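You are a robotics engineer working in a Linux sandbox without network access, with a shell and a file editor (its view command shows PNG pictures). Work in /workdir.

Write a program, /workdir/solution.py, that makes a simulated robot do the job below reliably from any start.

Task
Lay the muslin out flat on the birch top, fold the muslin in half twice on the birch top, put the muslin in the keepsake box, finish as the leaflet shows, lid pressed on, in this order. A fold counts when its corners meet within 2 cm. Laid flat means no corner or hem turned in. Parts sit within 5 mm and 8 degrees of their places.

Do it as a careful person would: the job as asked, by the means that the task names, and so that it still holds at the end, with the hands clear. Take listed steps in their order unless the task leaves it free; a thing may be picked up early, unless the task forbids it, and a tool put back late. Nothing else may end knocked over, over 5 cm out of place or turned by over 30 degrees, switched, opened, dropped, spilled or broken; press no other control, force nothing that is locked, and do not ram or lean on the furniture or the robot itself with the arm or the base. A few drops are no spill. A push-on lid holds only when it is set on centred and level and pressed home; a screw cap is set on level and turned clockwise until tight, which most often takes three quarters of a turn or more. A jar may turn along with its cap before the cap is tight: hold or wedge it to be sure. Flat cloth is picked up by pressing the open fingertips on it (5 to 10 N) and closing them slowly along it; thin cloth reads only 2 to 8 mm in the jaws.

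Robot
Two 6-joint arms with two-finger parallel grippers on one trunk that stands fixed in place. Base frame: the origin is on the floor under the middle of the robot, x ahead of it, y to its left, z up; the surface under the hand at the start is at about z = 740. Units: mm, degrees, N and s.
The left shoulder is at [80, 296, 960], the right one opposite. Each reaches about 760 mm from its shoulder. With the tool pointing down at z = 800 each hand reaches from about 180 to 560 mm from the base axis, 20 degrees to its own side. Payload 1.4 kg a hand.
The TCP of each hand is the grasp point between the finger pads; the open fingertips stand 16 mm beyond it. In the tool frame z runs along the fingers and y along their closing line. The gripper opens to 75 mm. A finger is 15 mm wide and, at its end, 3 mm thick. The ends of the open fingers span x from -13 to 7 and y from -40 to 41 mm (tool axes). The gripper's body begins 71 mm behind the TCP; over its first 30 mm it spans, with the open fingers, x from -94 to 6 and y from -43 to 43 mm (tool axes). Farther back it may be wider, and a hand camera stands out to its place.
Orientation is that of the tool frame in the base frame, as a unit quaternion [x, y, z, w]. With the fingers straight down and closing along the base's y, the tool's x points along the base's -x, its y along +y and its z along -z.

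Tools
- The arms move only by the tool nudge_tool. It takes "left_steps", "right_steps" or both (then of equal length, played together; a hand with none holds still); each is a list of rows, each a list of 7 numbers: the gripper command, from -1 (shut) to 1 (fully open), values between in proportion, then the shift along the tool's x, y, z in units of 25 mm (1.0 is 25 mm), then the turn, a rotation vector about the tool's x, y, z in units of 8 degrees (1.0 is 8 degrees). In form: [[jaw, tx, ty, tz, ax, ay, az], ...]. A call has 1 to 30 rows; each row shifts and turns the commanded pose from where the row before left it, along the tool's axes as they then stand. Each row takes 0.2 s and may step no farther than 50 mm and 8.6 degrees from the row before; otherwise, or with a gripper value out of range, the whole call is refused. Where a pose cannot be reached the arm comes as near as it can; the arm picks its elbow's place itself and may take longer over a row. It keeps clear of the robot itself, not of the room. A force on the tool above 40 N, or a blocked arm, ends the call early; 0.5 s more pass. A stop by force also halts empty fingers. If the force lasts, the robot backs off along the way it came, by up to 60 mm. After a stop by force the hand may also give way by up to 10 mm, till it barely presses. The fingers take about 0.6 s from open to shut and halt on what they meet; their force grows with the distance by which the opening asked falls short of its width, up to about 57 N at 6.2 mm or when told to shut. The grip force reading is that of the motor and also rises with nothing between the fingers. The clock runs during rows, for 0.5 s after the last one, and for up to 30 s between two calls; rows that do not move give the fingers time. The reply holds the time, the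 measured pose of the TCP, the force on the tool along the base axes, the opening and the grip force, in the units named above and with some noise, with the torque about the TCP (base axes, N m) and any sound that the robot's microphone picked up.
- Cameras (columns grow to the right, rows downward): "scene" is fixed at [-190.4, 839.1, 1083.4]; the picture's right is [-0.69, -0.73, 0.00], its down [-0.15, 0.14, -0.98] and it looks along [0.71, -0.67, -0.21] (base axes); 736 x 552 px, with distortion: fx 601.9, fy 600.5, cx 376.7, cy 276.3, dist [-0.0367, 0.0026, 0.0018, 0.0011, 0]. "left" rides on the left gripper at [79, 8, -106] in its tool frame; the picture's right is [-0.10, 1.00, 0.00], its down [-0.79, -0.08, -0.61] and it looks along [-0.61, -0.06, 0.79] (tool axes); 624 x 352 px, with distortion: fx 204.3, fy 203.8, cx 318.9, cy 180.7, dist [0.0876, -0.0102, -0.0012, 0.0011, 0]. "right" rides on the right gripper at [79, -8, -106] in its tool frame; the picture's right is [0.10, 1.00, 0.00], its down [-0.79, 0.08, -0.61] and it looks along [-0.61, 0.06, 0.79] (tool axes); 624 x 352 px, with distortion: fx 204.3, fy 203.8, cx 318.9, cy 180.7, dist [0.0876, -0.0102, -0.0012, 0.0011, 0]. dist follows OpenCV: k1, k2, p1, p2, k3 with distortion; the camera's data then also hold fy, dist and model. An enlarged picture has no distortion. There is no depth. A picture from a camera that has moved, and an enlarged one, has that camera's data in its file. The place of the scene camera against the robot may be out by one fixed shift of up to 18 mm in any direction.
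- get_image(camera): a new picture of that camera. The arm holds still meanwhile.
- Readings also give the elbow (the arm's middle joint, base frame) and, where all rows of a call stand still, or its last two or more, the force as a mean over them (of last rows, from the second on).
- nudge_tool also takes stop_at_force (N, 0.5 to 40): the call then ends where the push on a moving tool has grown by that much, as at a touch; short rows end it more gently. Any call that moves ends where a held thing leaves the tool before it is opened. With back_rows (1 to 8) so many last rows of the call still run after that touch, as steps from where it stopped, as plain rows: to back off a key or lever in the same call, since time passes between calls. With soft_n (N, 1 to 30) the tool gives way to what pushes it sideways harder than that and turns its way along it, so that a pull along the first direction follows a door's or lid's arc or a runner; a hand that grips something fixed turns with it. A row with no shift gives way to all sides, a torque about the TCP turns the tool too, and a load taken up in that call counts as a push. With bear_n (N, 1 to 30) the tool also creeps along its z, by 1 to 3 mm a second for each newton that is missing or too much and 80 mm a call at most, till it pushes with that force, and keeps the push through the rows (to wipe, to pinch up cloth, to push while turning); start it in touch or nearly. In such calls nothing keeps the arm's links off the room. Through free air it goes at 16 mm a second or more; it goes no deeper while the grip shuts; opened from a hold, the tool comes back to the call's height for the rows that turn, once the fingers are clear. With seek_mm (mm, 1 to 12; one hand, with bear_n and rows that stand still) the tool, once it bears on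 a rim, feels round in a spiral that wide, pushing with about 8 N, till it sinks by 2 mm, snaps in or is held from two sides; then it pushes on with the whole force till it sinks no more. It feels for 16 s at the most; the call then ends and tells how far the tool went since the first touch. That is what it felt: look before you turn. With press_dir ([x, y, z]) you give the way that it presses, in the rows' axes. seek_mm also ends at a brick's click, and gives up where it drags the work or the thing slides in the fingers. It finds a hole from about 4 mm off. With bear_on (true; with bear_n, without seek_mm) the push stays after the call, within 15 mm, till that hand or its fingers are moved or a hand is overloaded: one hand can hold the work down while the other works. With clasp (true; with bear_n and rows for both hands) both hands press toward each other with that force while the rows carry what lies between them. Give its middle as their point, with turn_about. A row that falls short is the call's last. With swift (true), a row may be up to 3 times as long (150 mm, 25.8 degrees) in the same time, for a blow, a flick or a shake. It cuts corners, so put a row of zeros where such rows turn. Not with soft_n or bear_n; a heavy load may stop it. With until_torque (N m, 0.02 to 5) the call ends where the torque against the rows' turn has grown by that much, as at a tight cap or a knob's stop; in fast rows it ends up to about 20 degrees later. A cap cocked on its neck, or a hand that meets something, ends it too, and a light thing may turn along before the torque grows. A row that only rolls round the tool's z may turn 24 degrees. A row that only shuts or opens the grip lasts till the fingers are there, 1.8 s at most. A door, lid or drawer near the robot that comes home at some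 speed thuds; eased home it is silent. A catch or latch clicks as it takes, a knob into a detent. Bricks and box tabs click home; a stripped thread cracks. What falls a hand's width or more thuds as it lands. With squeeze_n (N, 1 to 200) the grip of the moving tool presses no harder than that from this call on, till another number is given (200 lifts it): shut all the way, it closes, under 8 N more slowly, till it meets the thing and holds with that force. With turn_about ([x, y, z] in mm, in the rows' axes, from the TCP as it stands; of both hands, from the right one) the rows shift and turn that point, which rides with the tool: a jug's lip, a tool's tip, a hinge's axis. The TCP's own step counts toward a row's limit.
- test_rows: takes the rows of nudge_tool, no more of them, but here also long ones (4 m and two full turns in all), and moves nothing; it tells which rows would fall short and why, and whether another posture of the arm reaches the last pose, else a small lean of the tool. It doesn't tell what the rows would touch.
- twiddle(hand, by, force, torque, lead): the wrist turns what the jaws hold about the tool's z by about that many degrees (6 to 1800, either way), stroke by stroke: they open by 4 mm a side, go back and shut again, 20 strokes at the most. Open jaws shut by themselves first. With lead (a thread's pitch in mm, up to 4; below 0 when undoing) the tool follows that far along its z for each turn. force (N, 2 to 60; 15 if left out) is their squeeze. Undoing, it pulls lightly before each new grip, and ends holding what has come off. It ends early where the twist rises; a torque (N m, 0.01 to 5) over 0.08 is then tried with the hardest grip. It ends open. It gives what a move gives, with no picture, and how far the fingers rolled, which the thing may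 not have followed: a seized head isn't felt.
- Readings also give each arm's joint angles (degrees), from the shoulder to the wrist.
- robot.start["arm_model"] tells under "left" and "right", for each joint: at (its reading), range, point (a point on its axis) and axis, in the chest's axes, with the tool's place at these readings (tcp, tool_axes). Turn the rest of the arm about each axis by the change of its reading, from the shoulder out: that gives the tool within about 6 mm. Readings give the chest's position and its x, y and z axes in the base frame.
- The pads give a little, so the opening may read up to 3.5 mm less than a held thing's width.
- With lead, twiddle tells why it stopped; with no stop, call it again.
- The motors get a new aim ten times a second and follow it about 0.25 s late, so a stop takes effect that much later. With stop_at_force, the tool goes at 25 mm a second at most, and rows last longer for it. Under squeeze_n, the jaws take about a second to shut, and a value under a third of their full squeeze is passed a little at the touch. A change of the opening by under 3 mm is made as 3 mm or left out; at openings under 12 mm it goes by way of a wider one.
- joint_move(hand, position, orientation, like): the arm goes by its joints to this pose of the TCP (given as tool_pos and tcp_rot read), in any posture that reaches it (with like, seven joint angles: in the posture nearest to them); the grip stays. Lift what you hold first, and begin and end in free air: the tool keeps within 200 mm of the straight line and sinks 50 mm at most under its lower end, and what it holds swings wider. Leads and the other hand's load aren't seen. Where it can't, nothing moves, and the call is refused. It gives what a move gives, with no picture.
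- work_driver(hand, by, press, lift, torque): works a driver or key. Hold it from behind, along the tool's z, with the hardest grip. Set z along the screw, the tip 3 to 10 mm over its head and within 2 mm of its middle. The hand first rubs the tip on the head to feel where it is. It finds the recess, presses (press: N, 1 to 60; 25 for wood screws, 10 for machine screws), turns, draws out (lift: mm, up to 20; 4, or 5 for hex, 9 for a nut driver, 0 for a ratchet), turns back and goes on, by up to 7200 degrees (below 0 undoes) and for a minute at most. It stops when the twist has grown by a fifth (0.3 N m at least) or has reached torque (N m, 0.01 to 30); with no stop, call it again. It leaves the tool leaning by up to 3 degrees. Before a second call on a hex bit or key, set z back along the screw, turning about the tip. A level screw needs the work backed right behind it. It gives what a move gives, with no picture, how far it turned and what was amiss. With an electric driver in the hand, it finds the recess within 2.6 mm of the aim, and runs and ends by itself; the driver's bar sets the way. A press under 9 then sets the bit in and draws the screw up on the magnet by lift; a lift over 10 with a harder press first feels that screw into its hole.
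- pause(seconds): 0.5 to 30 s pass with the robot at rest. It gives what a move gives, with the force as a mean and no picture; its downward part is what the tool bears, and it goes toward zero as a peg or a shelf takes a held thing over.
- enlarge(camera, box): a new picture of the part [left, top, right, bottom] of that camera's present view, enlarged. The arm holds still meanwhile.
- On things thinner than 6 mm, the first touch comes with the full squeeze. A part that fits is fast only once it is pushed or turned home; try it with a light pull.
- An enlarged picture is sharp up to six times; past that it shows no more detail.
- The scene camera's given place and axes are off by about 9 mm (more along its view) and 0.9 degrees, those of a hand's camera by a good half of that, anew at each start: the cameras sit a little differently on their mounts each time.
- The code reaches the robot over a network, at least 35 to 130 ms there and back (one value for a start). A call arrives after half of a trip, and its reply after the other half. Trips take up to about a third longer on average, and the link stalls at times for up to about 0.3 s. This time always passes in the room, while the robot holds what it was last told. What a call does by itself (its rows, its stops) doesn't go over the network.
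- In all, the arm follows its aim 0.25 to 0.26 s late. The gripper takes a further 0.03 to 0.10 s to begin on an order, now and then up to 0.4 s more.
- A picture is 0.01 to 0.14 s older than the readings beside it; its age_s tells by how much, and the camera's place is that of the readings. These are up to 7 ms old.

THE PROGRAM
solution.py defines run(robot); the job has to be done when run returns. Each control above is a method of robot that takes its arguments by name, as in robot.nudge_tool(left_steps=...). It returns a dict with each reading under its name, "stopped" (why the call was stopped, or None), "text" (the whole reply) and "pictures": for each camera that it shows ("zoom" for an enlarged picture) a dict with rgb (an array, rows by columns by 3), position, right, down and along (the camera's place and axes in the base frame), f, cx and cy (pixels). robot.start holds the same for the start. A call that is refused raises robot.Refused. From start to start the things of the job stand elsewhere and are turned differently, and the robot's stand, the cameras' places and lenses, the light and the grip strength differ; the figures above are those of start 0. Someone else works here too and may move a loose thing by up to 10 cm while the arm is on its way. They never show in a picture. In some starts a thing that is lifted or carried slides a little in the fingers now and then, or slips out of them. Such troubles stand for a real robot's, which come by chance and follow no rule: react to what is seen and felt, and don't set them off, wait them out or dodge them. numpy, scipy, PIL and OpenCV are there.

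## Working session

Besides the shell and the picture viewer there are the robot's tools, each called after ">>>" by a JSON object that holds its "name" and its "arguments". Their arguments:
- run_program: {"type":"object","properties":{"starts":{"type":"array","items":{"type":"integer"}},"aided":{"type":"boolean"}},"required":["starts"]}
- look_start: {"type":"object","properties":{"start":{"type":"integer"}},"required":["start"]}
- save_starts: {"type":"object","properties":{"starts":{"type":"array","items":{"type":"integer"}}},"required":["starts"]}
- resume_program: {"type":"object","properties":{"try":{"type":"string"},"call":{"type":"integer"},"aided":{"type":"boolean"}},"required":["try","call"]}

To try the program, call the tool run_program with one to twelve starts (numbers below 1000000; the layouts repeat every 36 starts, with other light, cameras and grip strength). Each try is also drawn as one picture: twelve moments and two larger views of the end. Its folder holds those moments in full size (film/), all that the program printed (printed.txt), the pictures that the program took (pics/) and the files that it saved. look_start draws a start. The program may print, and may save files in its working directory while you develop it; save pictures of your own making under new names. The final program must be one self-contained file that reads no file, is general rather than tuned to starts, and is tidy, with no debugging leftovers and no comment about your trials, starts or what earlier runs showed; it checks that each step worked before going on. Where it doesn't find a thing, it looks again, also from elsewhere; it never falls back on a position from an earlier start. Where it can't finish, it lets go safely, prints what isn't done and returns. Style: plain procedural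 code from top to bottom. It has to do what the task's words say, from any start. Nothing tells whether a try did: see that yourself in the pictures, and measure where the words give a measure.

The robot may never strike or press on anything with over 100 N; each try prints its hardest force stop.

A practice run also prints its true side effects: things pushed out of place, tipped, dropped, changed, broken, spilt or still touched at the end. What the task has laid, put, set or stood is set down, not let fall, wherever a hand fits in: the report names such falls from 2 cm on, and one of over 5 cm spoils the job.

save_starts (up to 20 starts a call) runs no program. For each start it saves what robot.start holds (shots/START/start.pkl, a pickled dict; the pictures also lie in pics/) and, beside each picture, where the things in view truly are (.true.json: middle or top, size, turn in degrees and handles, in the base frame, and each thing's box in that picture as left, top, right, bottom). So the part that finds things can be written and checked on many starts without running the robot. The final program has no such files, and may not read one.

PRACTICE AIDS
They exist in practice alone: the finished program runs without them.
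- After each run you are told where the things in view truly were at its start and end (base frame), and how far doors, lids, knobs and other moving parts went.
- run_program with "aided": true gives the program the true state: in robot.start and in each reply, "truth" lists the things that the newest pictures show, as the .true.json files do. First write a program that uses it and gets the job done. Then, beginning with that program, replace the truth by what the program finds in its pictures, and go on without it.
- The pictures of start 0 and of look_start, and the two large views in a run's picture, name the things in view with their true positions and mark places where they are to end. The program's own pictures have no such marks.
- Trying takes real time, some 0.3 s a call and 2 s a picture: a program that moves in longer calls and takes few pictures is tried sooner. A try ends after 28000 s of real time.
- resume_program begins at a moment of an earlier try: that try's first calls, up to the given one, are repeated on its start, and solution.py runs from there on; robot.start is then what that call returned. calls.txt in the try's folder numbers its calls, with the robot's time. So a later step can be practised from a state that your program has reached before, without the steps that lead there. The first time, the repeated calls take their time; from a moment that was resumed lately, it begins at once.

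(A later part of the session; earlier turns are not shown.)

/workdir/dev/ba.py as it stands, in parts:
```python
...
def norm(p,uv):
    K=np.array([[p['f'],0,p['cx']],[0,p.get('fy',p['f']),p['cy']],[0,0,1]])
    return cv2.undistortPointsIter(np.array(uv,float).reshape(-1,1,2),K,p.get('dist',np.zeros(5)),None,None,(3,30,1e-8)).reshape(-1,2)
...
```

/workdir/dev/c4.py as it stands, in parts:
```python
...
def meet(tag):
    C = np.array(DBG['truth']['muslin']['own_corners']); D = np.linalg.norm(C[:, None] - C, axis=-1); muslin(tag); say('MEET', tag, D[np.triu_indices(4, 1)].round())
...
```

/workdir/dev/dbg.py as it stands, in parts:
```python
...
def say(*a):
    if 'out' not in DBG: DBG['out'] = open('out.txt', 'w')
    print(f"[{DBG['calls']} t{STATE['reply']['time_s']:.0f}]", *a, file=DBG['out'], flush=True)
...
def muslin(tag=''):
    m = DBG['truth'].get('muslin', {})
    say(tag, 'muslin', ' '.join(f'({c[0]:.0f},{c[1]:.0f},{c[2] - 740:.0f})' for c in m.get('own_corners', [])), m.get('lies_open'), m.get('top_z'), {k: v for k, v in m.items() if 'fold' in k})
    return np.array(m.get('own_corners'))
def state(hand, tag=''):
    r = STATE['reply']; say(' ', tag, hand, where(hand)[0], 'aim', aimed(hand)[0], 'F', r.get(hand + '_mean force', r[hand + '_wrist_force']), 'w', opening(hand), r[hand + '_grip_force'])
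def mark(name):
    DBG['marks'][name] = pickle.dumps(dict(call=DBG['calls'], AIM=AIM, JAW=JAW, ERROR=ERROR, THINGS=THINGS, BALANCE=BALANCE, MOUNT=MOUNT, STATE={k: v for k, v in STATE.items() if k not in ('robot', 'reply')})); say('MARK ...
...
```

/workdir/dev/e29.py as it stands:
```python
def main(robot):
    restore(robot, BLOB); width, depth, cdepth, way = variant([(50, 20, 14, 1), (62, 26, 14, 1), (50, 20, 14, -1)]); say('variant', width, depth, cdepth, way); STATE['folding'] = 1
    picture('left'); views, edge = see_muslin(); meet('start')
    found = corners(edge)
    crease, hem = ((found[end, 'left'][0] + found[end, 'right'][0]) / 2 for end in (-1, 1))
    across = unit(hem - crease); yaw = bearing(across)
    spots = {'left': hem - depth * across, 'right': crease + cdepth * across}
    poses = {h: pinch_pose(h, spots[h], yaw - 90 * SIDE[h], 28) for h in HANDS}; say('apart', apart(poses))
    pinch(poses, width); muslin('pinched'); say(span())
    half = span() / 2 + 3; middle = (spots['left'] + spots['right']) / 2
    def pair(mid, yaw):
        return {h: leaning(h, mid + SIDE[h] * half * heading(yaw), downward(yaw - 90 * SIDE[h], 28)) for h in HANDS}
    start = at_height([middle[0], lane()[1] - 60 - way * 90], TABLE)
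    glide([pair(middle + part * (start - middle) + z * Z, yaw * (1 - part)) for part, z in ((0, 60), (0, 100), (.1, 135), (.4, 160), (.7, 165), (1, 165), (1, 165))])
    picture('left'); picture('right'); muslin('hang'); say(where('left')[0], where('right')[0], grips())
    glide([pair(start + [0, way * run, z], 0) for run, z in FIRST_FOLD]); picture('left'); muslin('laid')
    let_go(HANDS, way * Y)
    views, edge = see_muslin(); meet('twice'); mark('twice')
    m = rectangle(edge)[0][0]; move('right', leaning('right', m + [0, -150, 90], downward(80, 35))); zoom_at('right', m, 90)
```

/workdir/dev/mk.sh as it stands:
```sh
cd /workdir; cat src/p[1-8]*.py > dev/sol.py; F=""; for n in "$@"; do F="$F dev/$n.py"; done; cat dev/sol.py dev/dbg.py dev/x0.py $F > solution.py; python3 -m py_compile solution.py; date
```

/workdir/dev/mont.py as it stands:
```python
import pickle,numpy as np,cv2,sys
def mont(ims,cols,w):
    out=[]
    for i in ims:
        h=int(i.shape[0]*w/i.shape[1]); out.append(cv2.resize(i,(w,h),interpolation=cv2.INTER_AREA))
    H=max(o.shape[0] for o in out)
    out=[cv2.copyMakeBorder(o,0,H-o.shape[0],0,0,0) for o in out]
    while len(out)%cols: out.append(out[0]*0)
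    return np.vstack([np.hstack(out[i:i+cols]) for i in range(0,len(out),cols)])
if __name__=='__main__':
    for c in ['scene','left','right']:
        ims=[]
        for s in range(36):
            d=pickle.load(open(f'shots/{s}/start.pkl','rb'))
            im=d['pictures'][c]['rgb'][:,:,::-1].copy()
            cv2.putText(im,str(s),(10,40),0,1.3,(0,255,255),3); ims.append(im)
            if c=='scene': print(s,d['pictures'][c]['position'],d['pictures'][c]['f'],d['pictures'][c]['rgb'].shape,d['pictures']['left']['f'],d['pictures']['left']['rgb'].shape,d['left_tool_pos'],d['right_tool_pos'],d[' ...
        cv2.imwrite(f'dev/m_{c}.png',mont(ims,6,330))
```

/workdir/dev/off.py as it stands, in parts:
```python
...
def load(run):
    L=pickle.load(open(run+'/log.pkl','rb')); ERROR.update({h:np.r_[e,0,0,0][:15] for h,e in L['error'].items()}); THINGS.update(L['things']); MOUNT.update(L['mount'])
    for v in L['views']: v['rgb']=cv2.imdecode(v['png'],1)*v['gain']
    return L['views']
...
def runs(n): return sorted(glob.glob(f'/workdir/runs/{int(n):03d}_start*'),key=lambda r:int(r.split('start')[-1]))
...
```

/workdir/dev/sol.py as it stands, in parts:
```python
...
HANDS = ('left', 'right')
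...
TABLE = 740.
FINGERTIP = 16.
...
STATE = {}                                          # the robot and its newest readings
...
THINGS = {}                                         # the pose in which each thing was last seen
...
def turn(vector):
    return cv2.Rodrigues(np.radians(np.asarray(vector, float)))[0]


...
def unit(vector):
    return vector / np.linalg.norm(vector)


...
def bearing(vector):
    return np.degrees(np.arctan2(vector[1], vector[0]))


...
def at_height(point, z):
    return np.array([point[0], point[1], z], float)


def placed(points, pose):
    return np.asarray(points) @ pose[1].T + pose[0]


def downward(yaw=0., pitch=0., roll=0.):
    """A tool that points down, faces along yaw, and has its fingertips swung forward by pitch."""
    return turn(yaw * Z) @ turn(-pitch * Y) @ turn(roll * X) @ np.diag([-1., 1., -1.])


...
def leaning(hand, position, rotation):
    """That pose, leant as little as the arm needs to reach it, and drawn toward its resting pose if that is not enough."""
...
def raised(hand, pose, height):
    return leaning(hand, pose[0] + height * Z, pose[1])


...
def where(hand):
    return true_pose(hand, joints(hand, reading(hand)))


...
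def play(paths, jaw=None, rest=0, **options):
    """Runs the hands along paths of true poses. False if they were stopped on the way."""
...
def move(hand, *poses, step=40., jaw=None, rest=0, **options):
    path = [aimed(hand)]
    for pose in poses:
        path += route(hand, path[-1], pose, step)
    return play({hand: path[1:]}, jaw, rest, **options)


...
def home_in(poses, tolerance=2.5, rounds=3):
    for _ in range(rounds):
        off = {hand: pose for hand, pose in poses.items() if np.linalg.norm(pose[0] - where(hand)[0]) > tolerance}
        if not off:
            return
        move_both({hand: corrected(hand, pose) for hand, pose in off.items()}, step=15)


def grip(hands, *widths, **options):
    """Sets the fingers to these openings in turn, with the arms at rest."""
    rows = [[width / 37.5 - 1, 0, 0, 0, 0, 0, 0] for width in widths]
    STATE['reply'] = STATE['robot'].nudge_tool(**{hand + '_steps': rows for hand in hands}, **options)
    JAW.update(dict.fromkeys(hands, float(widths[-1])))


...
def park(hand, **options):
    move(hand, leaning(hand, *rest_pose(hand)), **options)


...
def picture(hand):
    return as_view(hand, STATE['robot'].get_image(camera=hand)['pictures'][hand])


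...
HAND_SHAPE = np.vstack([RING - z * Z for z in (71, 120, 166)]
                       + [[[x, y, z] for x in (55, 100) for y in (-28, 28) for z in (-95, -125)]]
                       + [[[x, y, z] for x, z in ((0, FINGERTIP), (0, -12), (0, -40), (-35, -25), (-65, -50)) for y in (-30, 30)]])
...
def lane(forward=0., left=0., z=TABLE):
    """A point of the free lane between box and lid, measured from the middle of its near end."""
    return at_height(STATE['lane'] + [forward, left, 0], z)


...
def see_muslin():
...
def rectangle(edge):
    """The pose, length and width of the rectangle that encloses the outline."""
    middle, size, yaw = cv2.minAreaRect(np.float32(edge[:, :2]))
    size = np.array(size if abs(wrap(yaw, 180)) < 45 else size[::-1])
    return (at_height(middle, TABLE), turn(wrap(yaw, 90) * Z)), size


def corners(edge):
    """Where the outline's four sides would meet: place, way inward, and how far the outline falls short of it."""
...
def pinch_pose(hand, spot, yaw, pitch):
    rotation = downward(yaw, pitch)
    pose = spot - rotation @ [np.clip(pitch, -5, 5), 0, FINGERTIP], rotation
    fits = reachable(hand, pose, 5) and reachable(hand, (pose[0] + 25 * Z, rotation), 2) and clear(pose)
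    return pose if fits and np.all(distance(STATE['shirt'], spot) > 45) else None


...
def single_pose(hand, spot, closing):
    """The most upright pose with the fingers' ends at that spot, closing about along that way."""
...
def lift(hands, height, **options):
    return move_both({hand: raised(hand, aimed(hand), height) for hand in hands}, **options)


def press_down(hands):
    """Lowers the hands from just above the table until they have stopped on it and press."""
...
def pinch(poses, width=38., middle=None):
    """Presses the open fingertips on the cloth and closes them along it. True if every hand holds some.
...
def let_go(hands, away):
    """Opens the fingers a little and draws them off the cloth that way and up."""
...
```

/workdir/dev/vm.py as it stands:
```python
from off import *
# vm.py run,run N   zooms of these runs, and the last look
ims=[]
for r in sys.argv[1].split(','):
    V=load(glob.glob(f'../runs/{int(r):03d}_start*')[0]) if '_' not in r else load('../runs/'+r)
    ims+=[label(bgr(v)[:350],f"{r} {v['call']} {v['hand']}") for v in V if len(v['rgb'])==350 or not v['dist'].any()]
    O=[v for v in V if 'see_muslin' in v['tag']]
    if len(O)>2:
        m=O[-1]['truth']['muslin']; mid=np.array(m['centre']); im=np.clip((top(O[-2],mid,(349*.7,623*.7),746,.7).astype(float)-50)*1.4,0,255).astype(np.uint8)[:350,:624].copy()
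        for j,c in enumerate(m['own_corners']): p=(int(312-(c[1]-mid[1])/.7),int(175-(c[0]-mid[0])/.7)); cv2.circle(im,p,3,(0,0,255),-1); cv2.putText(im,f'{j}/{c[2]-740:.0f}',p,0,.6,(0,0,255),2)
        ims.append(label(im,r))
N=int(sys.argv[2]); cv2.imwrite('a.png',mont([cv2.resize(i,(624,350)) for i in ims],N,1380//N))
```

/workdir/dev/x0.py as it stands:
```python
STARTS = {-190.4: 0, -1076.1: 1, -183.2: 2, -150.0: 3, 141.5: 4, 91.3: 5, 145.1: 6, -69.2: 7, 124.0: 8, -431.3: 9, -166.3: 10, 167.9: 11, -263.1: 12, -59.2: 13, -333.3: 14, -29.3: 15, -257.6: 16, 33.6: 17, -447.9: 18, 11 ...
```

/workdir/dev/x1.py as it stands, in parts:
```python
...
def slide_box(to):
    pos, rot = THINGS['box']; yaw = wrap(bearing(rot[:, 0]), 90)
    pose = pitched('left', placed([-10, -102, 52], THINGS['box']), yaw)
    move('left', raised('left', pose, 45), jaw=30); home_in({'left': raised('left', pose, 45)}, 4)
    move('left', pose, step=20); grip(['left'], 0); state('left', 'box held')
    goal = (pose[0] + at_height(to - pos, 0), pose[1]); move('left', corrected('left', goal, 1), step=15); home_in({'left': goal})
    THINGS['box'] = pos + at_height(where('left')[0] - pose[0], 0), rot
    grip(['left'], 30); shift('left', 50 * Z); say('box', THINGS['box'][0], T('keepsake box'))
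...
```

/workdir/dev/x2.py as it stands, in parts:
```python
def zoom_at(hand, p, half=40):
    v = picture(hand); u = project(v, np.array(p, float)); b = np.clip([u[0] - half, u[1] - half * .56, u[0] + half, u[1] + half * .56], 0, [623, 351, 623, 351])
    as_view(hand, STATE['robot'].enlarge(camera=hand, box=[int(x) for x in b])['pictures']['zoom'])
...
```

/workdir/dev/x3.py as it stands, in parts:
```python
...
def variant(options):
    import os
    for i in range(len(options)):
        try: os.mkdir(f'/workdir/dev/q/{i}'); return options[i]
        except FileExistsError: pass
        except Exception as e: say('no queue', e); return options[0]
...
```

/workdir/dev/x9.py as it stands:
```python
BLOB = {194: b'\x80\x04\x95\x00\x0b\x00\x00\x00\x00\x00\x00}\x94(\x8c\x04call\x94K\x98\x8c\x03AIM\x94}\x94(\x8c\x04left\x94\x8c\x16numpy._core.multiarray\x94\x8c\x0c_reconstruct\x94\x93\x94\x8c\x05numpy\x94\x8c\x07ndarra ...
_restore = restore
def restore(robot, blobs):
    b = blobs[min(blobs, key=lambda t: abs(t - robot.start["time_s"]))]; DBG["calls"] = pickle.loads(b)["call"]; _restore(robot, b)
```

View /workdir/dev/a.png

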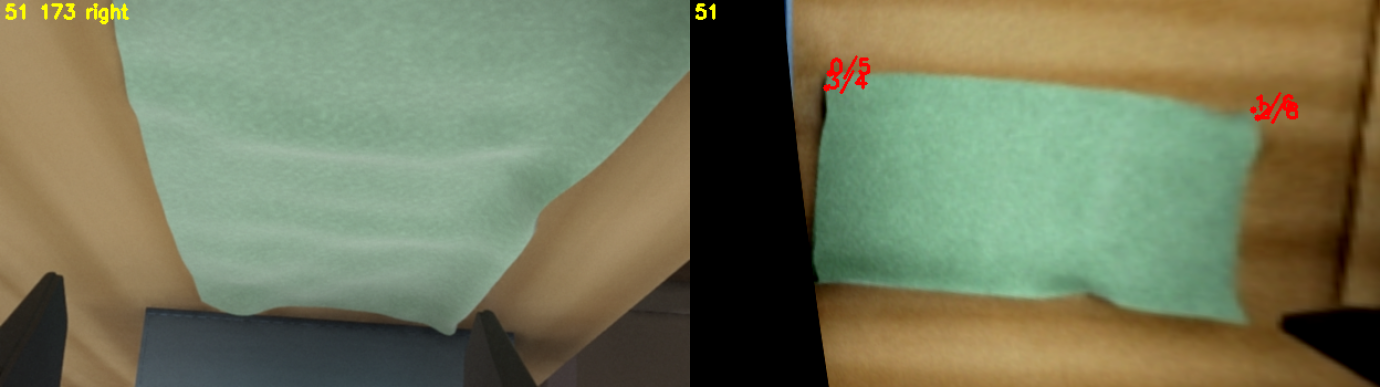

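```bash
cd /workdir/dev; cat > t31.py <<'E'
from off import *
load(runs(51)[0]); STATE['shirt']=np.zeros((0,3))
for splay in (0,10,20,30):
  out=[]
  for p in range(28,52,3):
    P={'left':pinch_pose('left',np.array([417,92,740.]),-90-splay,p),'right':pinch_pose('right',np.array([315,92,740.]),90-splay,p)}
    if all(P.values()):
        l,r=(placed(HAND_SHAPE,P[h]) for h in HANDS); out.append((p,round(np.linalg.norm(l[:,None]-r,axis=-1).min()), round(l[:,2].min()-740), round(np.linalg.norm(l[:36,None]-r[:36],axis=-1).min())))
    else: out.append((p,[bool(v) for v in P.values()]))
  print(splay,out)
E
python3 t31.py
```

```text
0 [(28, 5, 2, 5), (31, 6, 3, 6), (34, 16, 3, 16), (37, 19, 3, 19), (40, 15, 3, 15), (43, 19, 3, 19), (46, 27, 4, 27), (49, 38, 1, 38)]
10 [(28, 13, 2, 13), (31, 15, 3, 15), (34, 16, 3, 16), (37, 14, 3, 14), (40, 21, 3, 21), (43, 31, 3, 31), (46, 42, 4, 42), (49, 42, 1, 53)]
20 [(28, 14, 2, 14), (31, 10, 3, 10), (34, 13, 3, 13), (37, 23, 3, 23), (40, 35, 3, 35), (43, 42, 3, 44), (46, 45, 4, 54), (49, 46, 1, 64)]
30 [(28, 3, 2, 3), (31, 14, 3, 14), (34, 25, 3, 25), (37, 32, 3, 32), (40, 40, 3, 42), (43, 48, 3, 52), (46, 52, 4, 61), (49, 53, 1, 72)]
```

```bash
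cd /workdir; sed -i 's/yaw - 90 \* SIDE\[h\], 28)/yaw - 18 - 90 * SIDE[h], 45)/g; s/^    pinch(poses, width);/    assert pinch(poses, width);/' dev/e29.py; rm -rf dev/q; mkdir dev/q; chmod 777 dev/q; bash dev/mk.sh x1 c4 x2 x3 x9 e29
```

```text
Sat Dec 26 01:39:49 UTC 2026
```

>>> {"name": "resume_program", "arguments": {"try": "043_start0", "call": 152, "aided": true}}

```text
start 0: the program ran to its end; ended at 224 s after 26 calls; force stops 0; side effects: none; picture: runs/052_start0/film.png
truly, at the start (base frame, mm): muslin middle [444.0, 51.0, 758.0], its own corners [[354.0, 88.0, 747.0], [394.0, 5.0, 741.0], [508.0, -1.0, 742.0], [453.0, 124.0, 741.0]], 21% lying open; birch top top [536.0, -5.0, 740.0], turned -90.0 degrees; keepsake box inside top [375.0, 315.0, 744.0], turned -90.0 degrees; little tray middle [563.0, -230.0, 756.0], turned -98.0 degrees; tooth tin middle [582.0, -390.0, 757.0], turned 61.0 degrees; toy brick middle [463.0, -378.0, 758.0], turned -91.0 degrees; keepsake lid middle [376.0, -148.0, 769.0], turned -102.0 degrees; room light switch middle [300.0, -483.0, 1150.0], slid to -0.0 (shut 0.0, open 4.0); keepsake box middle [375.0, 315.0, 775.0], turned -90.0 degrees; lid board middle [434.0, -245.0, 743.0], turned -98.0 degrees
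truly, at the end (base frame, mm): muslin middle [380.0, 95.0, 748.0], its own corners [[433.0, 120.0, 751.0], [440.0, -7.0, 741.0], [436.0, -15.0, 748.0], [411.0, 82.0, 741.0]], 33% lying open; birch top top [536.0, -5.0, 740.0], turned -90.0 degrees; keepsake box inside top [371.0, 393.0, 744.0], turned -85.0 degrees; little tray middle [563.0, -230.0, 756.0], turned -98.0 degrees; tooth tin middle [582.0, -390.0, 757.0], turned 61.0 degrees; toy brick middle [463.0, -378.0, 758.0], turned -91.0 degrees; keepsake lid middle [313.0, -239.0, 769.0], turned -90.0 degrees; lid board middle [434.0, -245.0, 743.0], turned -98.0 degrees; keepsake box middle [371.0, 393.0, 775.0], turned -85.0 degrees; pink baby t-shirt middle [741.0, 88.0, 770.0], its own corners (two of the hem, then the upper outer ends) [[681.0, 52.0, 742.0], [722.0, 73.0, 741.0], [817.0, 38.0, 744.0], [698.0, 179.0, 741.0]], the middle of its top edge [816.0, 132.0, 749.0], 24% lying open; leaflet middle [749.0, -275.0, 873.0], turned -90.0 degrees
truly, parts that move: room light switch slides from 0 (shut) to 4 (open) mm: -0 at the start, -0 to -0 on the way, -0 at the end; pink kit box left side turns from 90 (shut) to 0 (open) degrees: -0 at the start, -0 to -0 on the way, -0 at the end; pink kit box left back ear turns from 90 (shut) to 0 (open) degrees: 0 at the start, 0 to 0 on the way, 0 at the end; pink kit box left front ear turns from 90 (shut) to 0 (open) degrees: -0 at the start, -0 to -0 on the way, -0 at the end; pink kit box left lid wing turns from 90 (shut) to 0 (open) degrees: 0 at the start, 0 to 0 on the way, 0 at the end; pink kit box back wall turns from 90 (shut) to 0 (open) degrees: -0 at the start, -0 to -0 on the way, -0 at the end; pink kit box lid turns from 90 (shut) to 0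 (open) degrees: -0 at the start, -0 to -0 on the way, -0 at the end
```

```bash
cd /workdir; cat runs/052*/out.txt | grep -v MARK | cut -c1-250; cd dev; python3 vm.py 52 2
```

```text
[152 t194] variant 50 20 14 1
[156 t195] look 5 muslin (433,230,6) (435,-39,5) (430,-43,7) (424,231,5) 0.51 754.0 {}
[156 t195]    area 0.51 size [136.5 282. ] gaps [3. 3. 4. 5.] off [123. 129.   6.   8.]
[156 t195] start muslin (433,230,6) (435,-39,5) (430,-43,7) (424,231,5) 0.51 754.0 {}
[156 t195] MEET start [269. 273.   9.   7. 270. 274.]
[156 t195] apart False
[163 t203]    pressed [(1, -14), (5, -34)]
[164 t209]    shut [2.8, 1.6]
[165 t210]   pinch True [(2.8, 13.4), (1.6, 57.2)] (array([419.,  99., 755.]), -108, 45) (array([312.,  85., 755.]), 72, 45)
[165 t210] pinched muslin (441,200,1) (429,-38,4) (423,-42,8) (429,207,1) 0.42 766.0 {}
[165 t210] 93.12137239540219
[168 t212] hang muslin (445,-47,78) (448,-86,58) (451,-97,52) (440,-31,66) 0.18 904.0 {}
[168 t212] [407.5 -56.7 904.4] [321.  -55.9 906.4] [(2.8, 13.6), (1.2, 56.8)]
[170 t216] laid muslin (434,121,14) (441,-3,1) (437,-11,7) (408,80,5) 0.32 773.0 {}
[175 t222] look 6 muslin (433,120,11) (440,-7,1) (436,-15,8) (411,82,1) 0.33 774.0 {}
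[175 t222]    area 0.32 size [135.2 199.2] gaps [ 4. 12. 11.  6.] off [116. 138.  55.   8.]
[175 t222] twice muslin (433,120,11) (440,-7,1) (436,-15,8) (411,82,1) 0.33 774.0 {}
[175 t222] MEET twice [128. 135.  45.  11.  94. 100.]
[178 t223] end; real 95
```

View /workdir/dev/a.png

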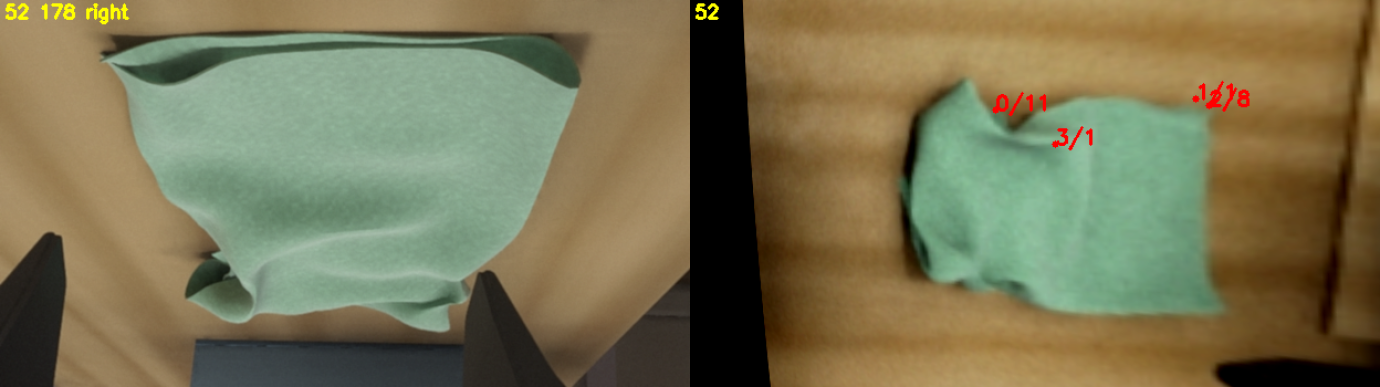

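```bash
cd /workdir; cat > dev/e30.py <<'E'
DIAMOND = [(0, 212), (0, 212), (6, 189), (23, 175), (48, 164), (76, 154), (104, 144), (133, 133), (161, 118), (189, 99), (214, 76), (238, 51), (256, 22)]
def main(robot):
    restore(robot, BLOB); width, inset, tip = variant([(50, 18, 45), (60, 28, 30), (50, 18, 60)]); say('variant', width, inset, tip); STATE['folding'] = 1
    picture('left'); park('right'); slide_box(THINGS['box'][0] + 50 * Y); views, edge = see_muslin(); meet('start')
    found = corners(edge)
    crease, hem = ((found[end, 'left'][0] + found[end, 'right'][0]) / 2 for end in (-1, 1))
    across = unit(hem - crease); yaw = bearing(across); spot = crease + inset * across
    move('right', leaning('right', spot + [130, -190, 110], downward(120, 35)))
    p0 = next(p for p in (24, 18, 12, 6, 0, -6) if pinch_pose('left', spot, yaw, p)); say('p0', p0)
    assert pinch({'left': pinch_pose('left', spot, yaw, p0)}, width); zoom_at('right', spot + 20 * Z, 75); muslin('pinched')
    start = at_height([350, lane()[1] - 120], TABLE)
    go = lambda way: play({'left': [leaning('left', ends - R @ [0, 0, FINGERTIP], R) for ends, t, lean in way for R in [turn(-lean * X) @ downward(0, p0 - t)]]})
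    go([(spot + [x, 0, z], tip * t, 0) for x, z, t in ((3, 40, .2), (10, 75, .4), (20, 110, .6), (30, 145, .8), (35, 180, 1), (35, 212, 1), (35, 212, 1))])
    zoom_at('right', spot + [35, 0, 120], 170); muslin('hang'); say(where('left')[0])
    move('right', leaning('right', at_height([330, -200], 860), downward(80, 45)))
    spot = spot + 35 * X
    go([(spot + part * (start - spot) + 212 * Z, tip, 0) for part in (.1, .4, .7)] + [(start + [0, run, z], tip, run / 8) for run, z in DIAMOND[:6]])
    zoom_at('right', start + [0, 60, 70], 150)
    go([(start + [0, run, z], tip, run / 8) for run, z in DIAMOND[6:]])
    zoom_at('right', start + [0, 160, 10], 90); muslin('laid'); let_go(['left'], Y)
    views, edge = see_muslin(); meet('twice'); mark('twice')
    m = rectangle(edge)[0][0]; move('right', leaning('right', m + [0, -190, 90], downward(80, 35))); zoom_at('right', m, 90)
E
rm -rf dev/q; mkdir dev/q; chmod 777 dev/q; bash dev/mk.sh x1 c4 x2 x3 x9 e30
```

```text
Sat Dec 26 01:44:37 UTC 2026
```

>>> {"name": "resume_program", "arguments": {"try": "043_start0", "call": 152, "aided": true}}

```text
start 0: the program ran to its end; ended at 245 s after 43 calls; force stops 0; side effects: none; picture: runs/053_start0/film.png
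truly, at the start (base frame, mm): muslin middle [444.0, 51.0, 758.0], its own corners [[354.0, 88.0, 747.0], [394.0, 5.0, 741.0], [508.0, -1.0, 742.0], [453.0, 124.0, 741.0]], 21% lying open; birch top top [536.0, -5.0, 740.0], turned -90.0 degrees; keepsake box inside top [375.0, 315.0, 744.0], turned -90.0 degrees; little tray middle [563.0, -230.0, 756.0], turned -98.0 degrees; tooth tin middle [582.0, -390.0, 757.0], turned 61.0 degrees; toy brick middle [463.0, -378.0, 758.0], turned -91.0 degrees; keepsake lid middle [376.0, -148.0, 769.0], turned -102.0 degrees; room light switch middle [300.0, -483.0, 1150.0], slid to -0.0 (shut 0.0, open 4.0); keepsake box middle [375.0, 315.0, 775.0], turned -90.0 degrees; lid board middle [434.0, -245.0, 743.0], turned -98.0 degrees
truly, at the end (base frame, mm): muslin middle [355.0, 159.0, 753.0], its own corners [[407.0, 87.0, 741.0], [405.0, 87.0, 741.0], [387.0, 76.0, 749.0], [347.0, 78.0, 741.0]], 22% lying open; birch top top [536.0, -5.0, 740.0], turned -90.0 degrees; little tray middle [563.0, -230.0, 756.0], turned -98.0 degrees; tooth tin middle [582.0, -390.0, 757.0], turned 61.0 degrees; toy brick middle [463.0, -378.0, 758.0], turned -91.0 degrees; keepsake lid middle [313.0, -239.0, 769.0], turned -90.0 degrees; lid board middle [434.0, -245.0, 743.0], turned -98.0 degrees; keepsake box middle [373.0, 423.0, 775.0], turned -89.0 degrees; pink baby t-shirt middle [741.0, 88.0, 770.0], its own corners (two of the hem, then the upper outer ends) [[681.0, 52.0, 742.0], [722.0, 73.0, 741.0], [817.0, 38.0, 744.0], [698.0, 179.0, 741.0]], the middle of its top edge [816.0, 132.0, 749.0], 24% lying open; leaflet middle [749.0, -275.0, 873.0], turned -90.0 degrees
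truly, parts that move: room light switch slides from 0 (shut) to 4 (open) mm: -0 at the start, -0 to -0 on the way, -0 at the end; pink kit box left lid wing turns from 90 (shut) to 0 (open) degrees: 0 at the start, 0 to 0 on the way, 0 at the end; pink kit box left back ear turns from 90 (shut) to 0 (open) degrees: 0 at the start, 0 to 0 on the way, 0 at the end; pink kit box left side turns from 90 (shut) to 0 (open) degrees: -0 at the start, -0 to -0 on the way, -0 at the end; pink kit box left front ear turns from 90 (shut) to 0 (open) degrees: -0 at the start, -0 to -0 on the way, -0 at the end
```

```bash
cd /workdir; cat runs/053*/out.txt | grep -v MARK | cut -c1-250; cd dev; python3 vm.py 53 2
```

```text
[152 t194] variant 50 18 45
[158 t202]    shut [2.5]
[158 t202]   box held left [366.8 274.7 811.4] aim [365.3 276.3 808. ] F [1.13, -0.14, 1.77] w 2.5 56.7
[164 t208] box [376.3 426.6 740.1] [373. 423. 775.]
[167 t211] look 5 muslin (433,230,6) (435,-39,5) (430,-43,7) (424,231,5) 0.51 754.0 {}
[167 t211]    area 0.51 size [138.  280.2] gaps [4. 4. 4. 6.] off [125. 131.   7.   6.]
[167 t211] start muslin (433,230,6) (435,-39,5) (430,-43,7) (424,231,5) 0.51 754.0 {}
[167 t211] MEET start [269. 273.   9.   7. 270. 274.]
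[168 t214] p0 24
[173 t221]    pressed [(2, -21)]
[174 t226]    shut [2.2]
[175 t228]   pinch True [(2.2, 10.4), (74.4, 0.1)] (array([315.,  92., 757.]), 0, 24)
[177 t228] pinched muslin (423,205,1) (424,-11,1) (421,-23,9) (412,210,3) 0.38 774.0 {}
[180 t231] hang muslin (430,120,69) (416,55,74) (414,49,66) (389,105,52) 0.13 959.0 {}
[180 t231] [360.   92.  961.8]
[187 t237] laid muslin (408,88,1) (404,90,2) (388,77,8) (348,80,1) 0.21 779.0 {}
[192 t243] look 6 muslin (407,87,1) (405,87,1) (387,76,9) (347,78,1) 0.22 782.0 {}
[192 t243]    area 0.20 size [143.  135.3] gaps [20.  6.  5. 10.] off [180.  89.  58.  11.]
[192 t243] twice muslin (407,87,1) (405,87,1) (387,76,9) (347,78,1) 0.22 782.0 {}
[192 t243] MEET twice [ 2. 24. 61. 23. 59. 41.]
[195 t245] end; real 90
```

View /workdir/dev/a.png

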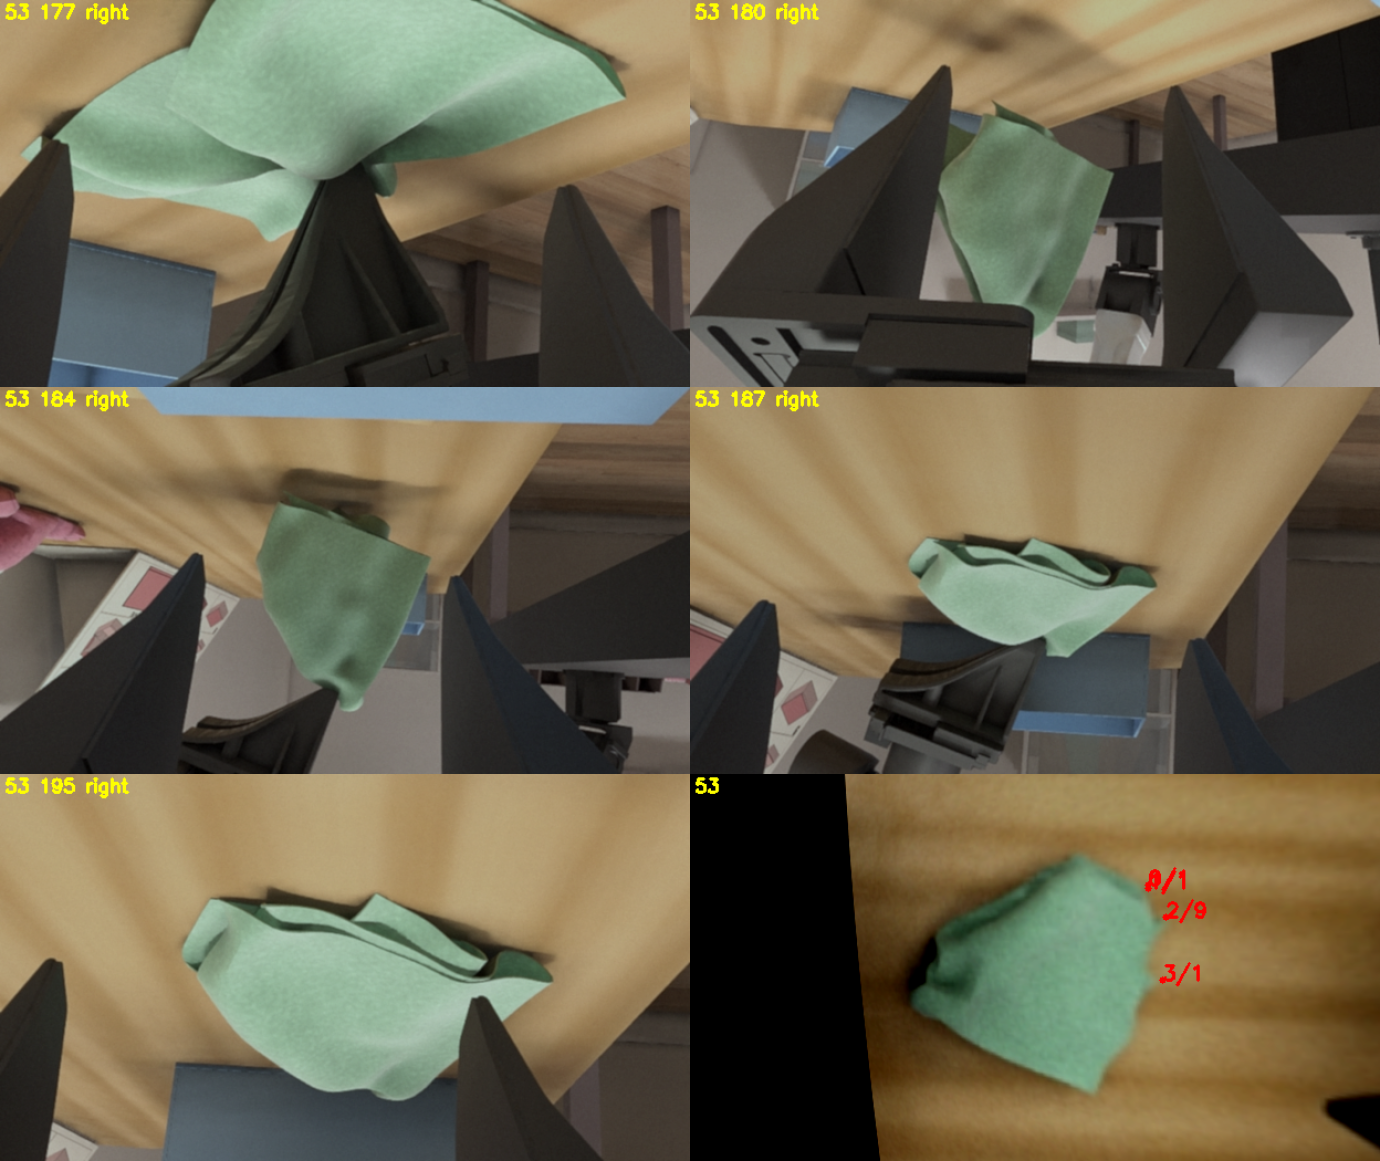

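```bash
cd /workdir; cat > dev/e31.py <<'E'
def main(robot):
    restore(robot, BLOB); part, width, depth, lean, twist = variant([(.5, 46, 18, 55, 0), (.55, 46, 18, 45, 25), (.55, 46, 18, 45, -25)]); say('variant', part, width, depth, lean, twist); STATE['folding'] = 1
    picture('left'); park('right'); slide_box(THINGS['box'][0] + 50 * Y); views, edge = see_muslin(); meet('start')
    found = corners(edge)
    ends = {h: found[-1, h][0] + part * (found[1, h][0] - found[-1, h][0]) for h in HANDS}
    along = unit(ends['left'] - ends['right']); yaw = bearing(along) - 90
    spot, goal = ends['right'] + depth * along, ends['left'] - 42 * along + 6 * X
    move('right', leaning('right', at_height([290, -190], 900), downward(60, 30)))
    grasp = single_pose('left', spot, along); assert pinch({'left': grasp}, width); zoom_at('right', spot + 20 * Z, 75); muslin('pinched')
    Rot = lambda l: downward(yaw, 0, -l) @ turn(twist * l / lean * Z)
    def go(way):
        play({'left': [leaning('left', spot + p * (goal - spot) + z * Z - R @ [0, 0, FINGERTIP], R) for p, z, l in way for R in [Rot(l)]]})
    go([(.02, 25, 0), (.06, 42, 0), (.12, 60, 0), (.2, 76, 0), (.3, 90, 0), (.4, 98, lean * .1), (.5, 100, lean * .2),
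        (.58, 96, lean * .35), (.66, 89, lean * .5), (.74, 78, lean * .65), (.82, 65, lean * .8), (.89, 51, lean), (.95, 36, lean), (1, 22, lean), (1, 14, lean)])
    R = Rot(lean); home_in({'left': (goal + 14 * Z - R @ [0, 0, FINGERTIP], R)}); state('left')
    move('right', leaning('right', at_height([300, -60], 830), downward(70, 35)))
    zoom_at('right', goal - 30 * along + 15 * Z, 70); muslin('laid'); let_go(['left'], along); zoom_at('right', goal - 30 * along + 15 * Z, 70); meet('released')
    pose = pinch_pose('left', goal + 0 * along, yaw - 90, 0)
    move('left', raised('left', pose, 60), jaw=0); move('left', raised('left', pose, 20), step=20); home_in({'left': raised('left', pose, 20)}); press_down(['left']); grip(['left'], 75); lift(['left'], 90, step=15)
    zoom_at('right', goal - 30 * along + 15 * Z, 70); meet('spread')
    pose = pinch_pose('left', found[1, 'left'][0] - 32 * along - 10 * X, yaw - 90, 8)
    move('left', raised('left', pose, 60), jaw=0); move('left', raised('left', pose, 20), step=20); home_in({'left': raised('left', pose, 20)}); press_down(['left']); lift(['left'], 90, step=15)
    zoom_at('right', goal - 30 * along + 15 * Z, 70)
    views, edge = see_muslin(); meet('twice'); mark('twice')
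E
rm -rf dev/q; mkdir dev/q; chmod 777 dev/q; bash dev/mk.sh x1 c4 x2 x3 x9 e31
```

```text
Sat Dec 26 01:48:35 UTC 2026
```

>>> {"name": "resume_program", "arguments": {"try": "043_start0", "call": 152, "aided": true}}

```text
start 0: the program ran to its end; ended at 255 s after 55 calls; force stops 0; side effects: none; picture: runs/054_start0/film.png
truly, at the start (base frame, mm): muslin middle [444.0, 51.0, 758.0], its own corners [[354.0, 88.0, 747.0], [394.0, 5.0, 741.0], [508.0, -1.0, 742.0], [453.0, 124.0, 741.0]], 21% lying open; birch top top [536.0, -5.0, 740.0], turned -90.0 degrees; keepsake box inside top [375.0, 315.0, 744.0], turned -90.0 degrees; little tray middle [563.0, -230.0, 756.0], turned -98.0 degrees; tooth tin middle [582.0, -390.0, 757.0], turned 61.0 degrees; toy brick middle [463.0, -378.0, 758.0], turned -91.0 degrees; keepsake lid middle [376.0, -148.0, 769.0], turned -102.0 degrees; room light switch middle [300.0, -483.0, 1150.0], slid to -0.0 (shut 0.0, open 4.0); keepsake box middle [375.0, 315.0, 775.0], turned -90.0 degrees; lid board middle [434.0, -245.0, 743.0], turned -98.0 degrees
truly, at the end (base frame, mm): muslin middle [370.0, 153.0, 745.0], its own corners [[435.0, 205.0, 741.0], [433.0, 234.0, 752.0], [439.0, 217.0, 750.0], [421.0, 212.0, 741.0]], 28% lying open; birch top top [536.0, -5.0, 740.0], turned -90.0 degrees; little tray middle [563.0, -230.0, 756.0], turned -98.0 degrees; tooth tin middle [582.0, -390.0, 757.0], turned 61.0 degrees; toy brick middle [463.0, -378.0, 758.0], turned -91.0 degrees; keepsake lid middle [313.0, -239.0, 769.0], turned -90.0 degrees; keepsake box middle [373.0, 423.0, 775.0], turned -90.0 degrees; lid board middle [434.0, -245.0, 743.0], turned -98.0 degrees
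truly, parts that move: room light switch slides from 0 (shut) to 4 (open) mm: -0 at the start, -0 to -0 on the way, -0 at the end; pink kit box left lid wing turns from 90 (shut) to 0 (open) degrees: 0 at the start, 0 to 0 on the way, 0 at the end; pink kit box left back ear turns from 90 (shut) to 0 (open) degrees: 0 at the start, 0 to 0 on the way, 0 at the end; pink kit box left front ear turns from 90 (shut) to 0 (open) degrees: -0 at the start, -0 to -0 on the way, -0 at the end; pink kit box left side turns from 90 (shut) to 0 (open) degrees: -0 at the start, -0 to -0 on the way, -0 at the end; pink kit box front wall turns from 90 (shut) to 0 (open) degrees: -0 at the start, -0 to -0 on the way, -0 at the end; pink kit box inner wall turns from 90 (shut) to 0 (open) degrees: -0 at the start, -0 to -0 on the way, -0 at the end; pink kit box back wall turns from 90 (shut) to 0 (open) degrees: -0 at the start, -0 to -0 on the way, -0 at the end
```

>>> {"name": "resume_program", "arguments": {"try": "043_start0", "call": 152, "aided": true}}

```text
start 0: the program ran to its end; ended at 253 s after 54 calls; force stops 0; side effects: none; picture: runs/055_start0/film.png
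truly, at the start (base frame, mm): muslin middle [444.0, 51.0, 758.0], its own corners [[354.0, 88.0, 747.0], [394.0, 5.0, 741.0], [508.0, -1.0, 742.0], [453.0, 124.0, 741.0]], 21% lying open; birch top top [536.0, -5.0, 740.0], turned -90.0 degrees; keepsake box inside top [375.0, 315.0, 744.0], turned -90.0 degrees; little tray middle [563.0, -230.0, 756.0], turned -98.0 degrees; tooth tin middle [582.0, -390.0, 757.0], turned 61.0 degrees; toy brick middle [463.0, -378.0, 758.0], turned -91.0 degrees; keepsake lid middle [376.0, -148.0, 769.0], turned -102.0 degrees; room light switch middle [300.0, -483.0, 1150.0], slid to -0.0 (shut 0.0, open 4.0); keepsake box middle [375.0, 315.0, 775.0], turned -90.0 degrees; lid board middle [434.0, -245.0, 743.0], turned -98.0 degrees
truly, at the end (base frame, mm): muslin middle [381.0, 155.0, 745.0], its own corners [[446.0, 219.0, 743.0], [452.0, 208.0, 760.0], [445.0, 215.0, 756.0], [438.0, 220.0, 743.0]], 26% lying open; birch top top [536.0, -5.0, 740.0], turned -90.0 degrees; little tray middle [563.0, -230.0, 756.0], turned -98.0 degrees; tooth tin middle [582.0, -390.0, 757.0], turned 61.0 degrees; toy brick middle [463.0, -378.0, 758.0], turned -91.0 degrees; keepsake lid middle [313.0, -239.0, 769.0], turned -90.0 degrees; keepsake box middle [372.0, 425.0, 775.0], turned -91.0 degrees; lid board middle [434.0, -245.0, 743.0], turned -98.0 degrees
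truly, parts that move: room light switch slides from 0 (shut) to 4 (open) mm: -0 at the start, -0 to -0 on the way, -0 at the end; pink kit box left lid wing turns from 90 (shut) to 0 (open) degrees: 0 at the start, 0 to 0 on the way, 0 at the end; pink kit box left back ear turns from 90 (shut) to 0 (open) degrees: 0 at the start, 0 to 0 on the way, 0 at the end; pink kit box left front ear turns from 90 (shut) to 0 (open) degrees: -0 at the start, -0 to -0 on the way, -0 at the end; pink kit box left side turns from 90 (shut) to 0 (open) degrees: -0 at the start, -0 to -0 on the way, -0 at the end; pink kit box front wall turns from 90 (shut) to 0 (open) degrees: -0 at the start, -0 to -0 on the way, -0 at the end; pink kit box inner wall turns from 90 (shut) to 0 (open) degrees: -0 at the start, -0 to -0 on the way, -0 at the end; pink kit box back wall turns from 90 (shut) to 0 (open) degrees: -0 at the start, -0 to -0 on the way, -0 at the end
```

```bash
cd /workdir; for r in 054 055; do grep -E "variant|pinch|mid|laid|twice|area|!!|spread|released|Error" runs/$r*/out.txt | grep -v MARK | cut -c1-200; done; cd dev; python3 vm.py 54,55 3
```

```text
[152 t194] variant 0.5 46 18 55 0
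[167 t211]    area 0.51 size [136.5 279. ] gaps [4. 4. 3. 7.] off [125. 131.   7.   6.]
[175 t223]   pinch True [(2.5, 56.4), (74.4, 0.1)] (array([368., -28., 756.]), 0, 0)
[177 t223] pinched muslin (437,201,1) (409,-48,26) (412,-43,14) (424,207,5) 0.46 768.0 {}
[182 t229] laid muslin (437,203,1) (418,194,45) (418,187,35) (424,209,5) 0.24 796.0 {}
[186 t233] released muslin (436,204,1) (431,233,15) (431,217,13) (423,211,1) 0.27 764.0 {}
[186 t233] MEET released [33. 18. 15. 16. 27. 16.]
[195 t244] spread muslin (436,204,1) (433,233,15) (438,214,17) (424,211,1) 0.28 763.0 {}
[195 t244] MEET spread [32. 19. 14. 20. 28. 21.]
[207 t255]    area 0.27 size [138.2 151.5] gaps [ 5.  5. -5.  2.] off [120. 176.  10. 123.]
[207 t255] twice muslin (435,205,1) (433,234,12) (439,217,10) (421,212,1) 0.28 761.0 {}
[207 t255] MEET twice [31. 16. 16. 18. 27. 21.]
[152 t194] variant 0.55 46 18 45 25
[167 t211]    area 0.51 size [138. 279.] gaps [4. 3. 3. 6.] off [125. 131.   7.   6.]
[175 t223]   pinch True [(2.5, 57.3), (74.4, 0.0)] (array([374., -27., 756.]), 0, 0)
[177 t223] pinched muslin (434,215,5) (415,-49,4) (407,-41,4) (425,216,4) 0.47 758.0 {}
[182 t230] laid muslin (433,219,5) (406,163,50) (407,168,37) (424,219,4) 0.25 790.0 {}
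[186 t232] released muslin (433,219,5) (438,209,22) (427,213,14) (425,220,4) 0.25 762.0 {}
[186 t232] MEET released [20. 12.  8. 14. 25. 12.]
[195 t243] spread muslin (448,218,3) (453,207,21) (446,213,17) (440,219,2) 0.26 761.0 {}
[195 t243] MEET spread [22. 15.  8. 10. 26. 17.]
[206 t252]    area 0.26 size [142.  140.6] gaps [2. 6. 7. 5.] off [121. 184.   8. 130.]
[206 t252] twice muslin (446,219,3) (452,208,20) (445,215,16) (438,220,3) 0.26 760.0 {}
[206 t252] MEET twice [21. 14.  8. 11. 25. 16.]
```

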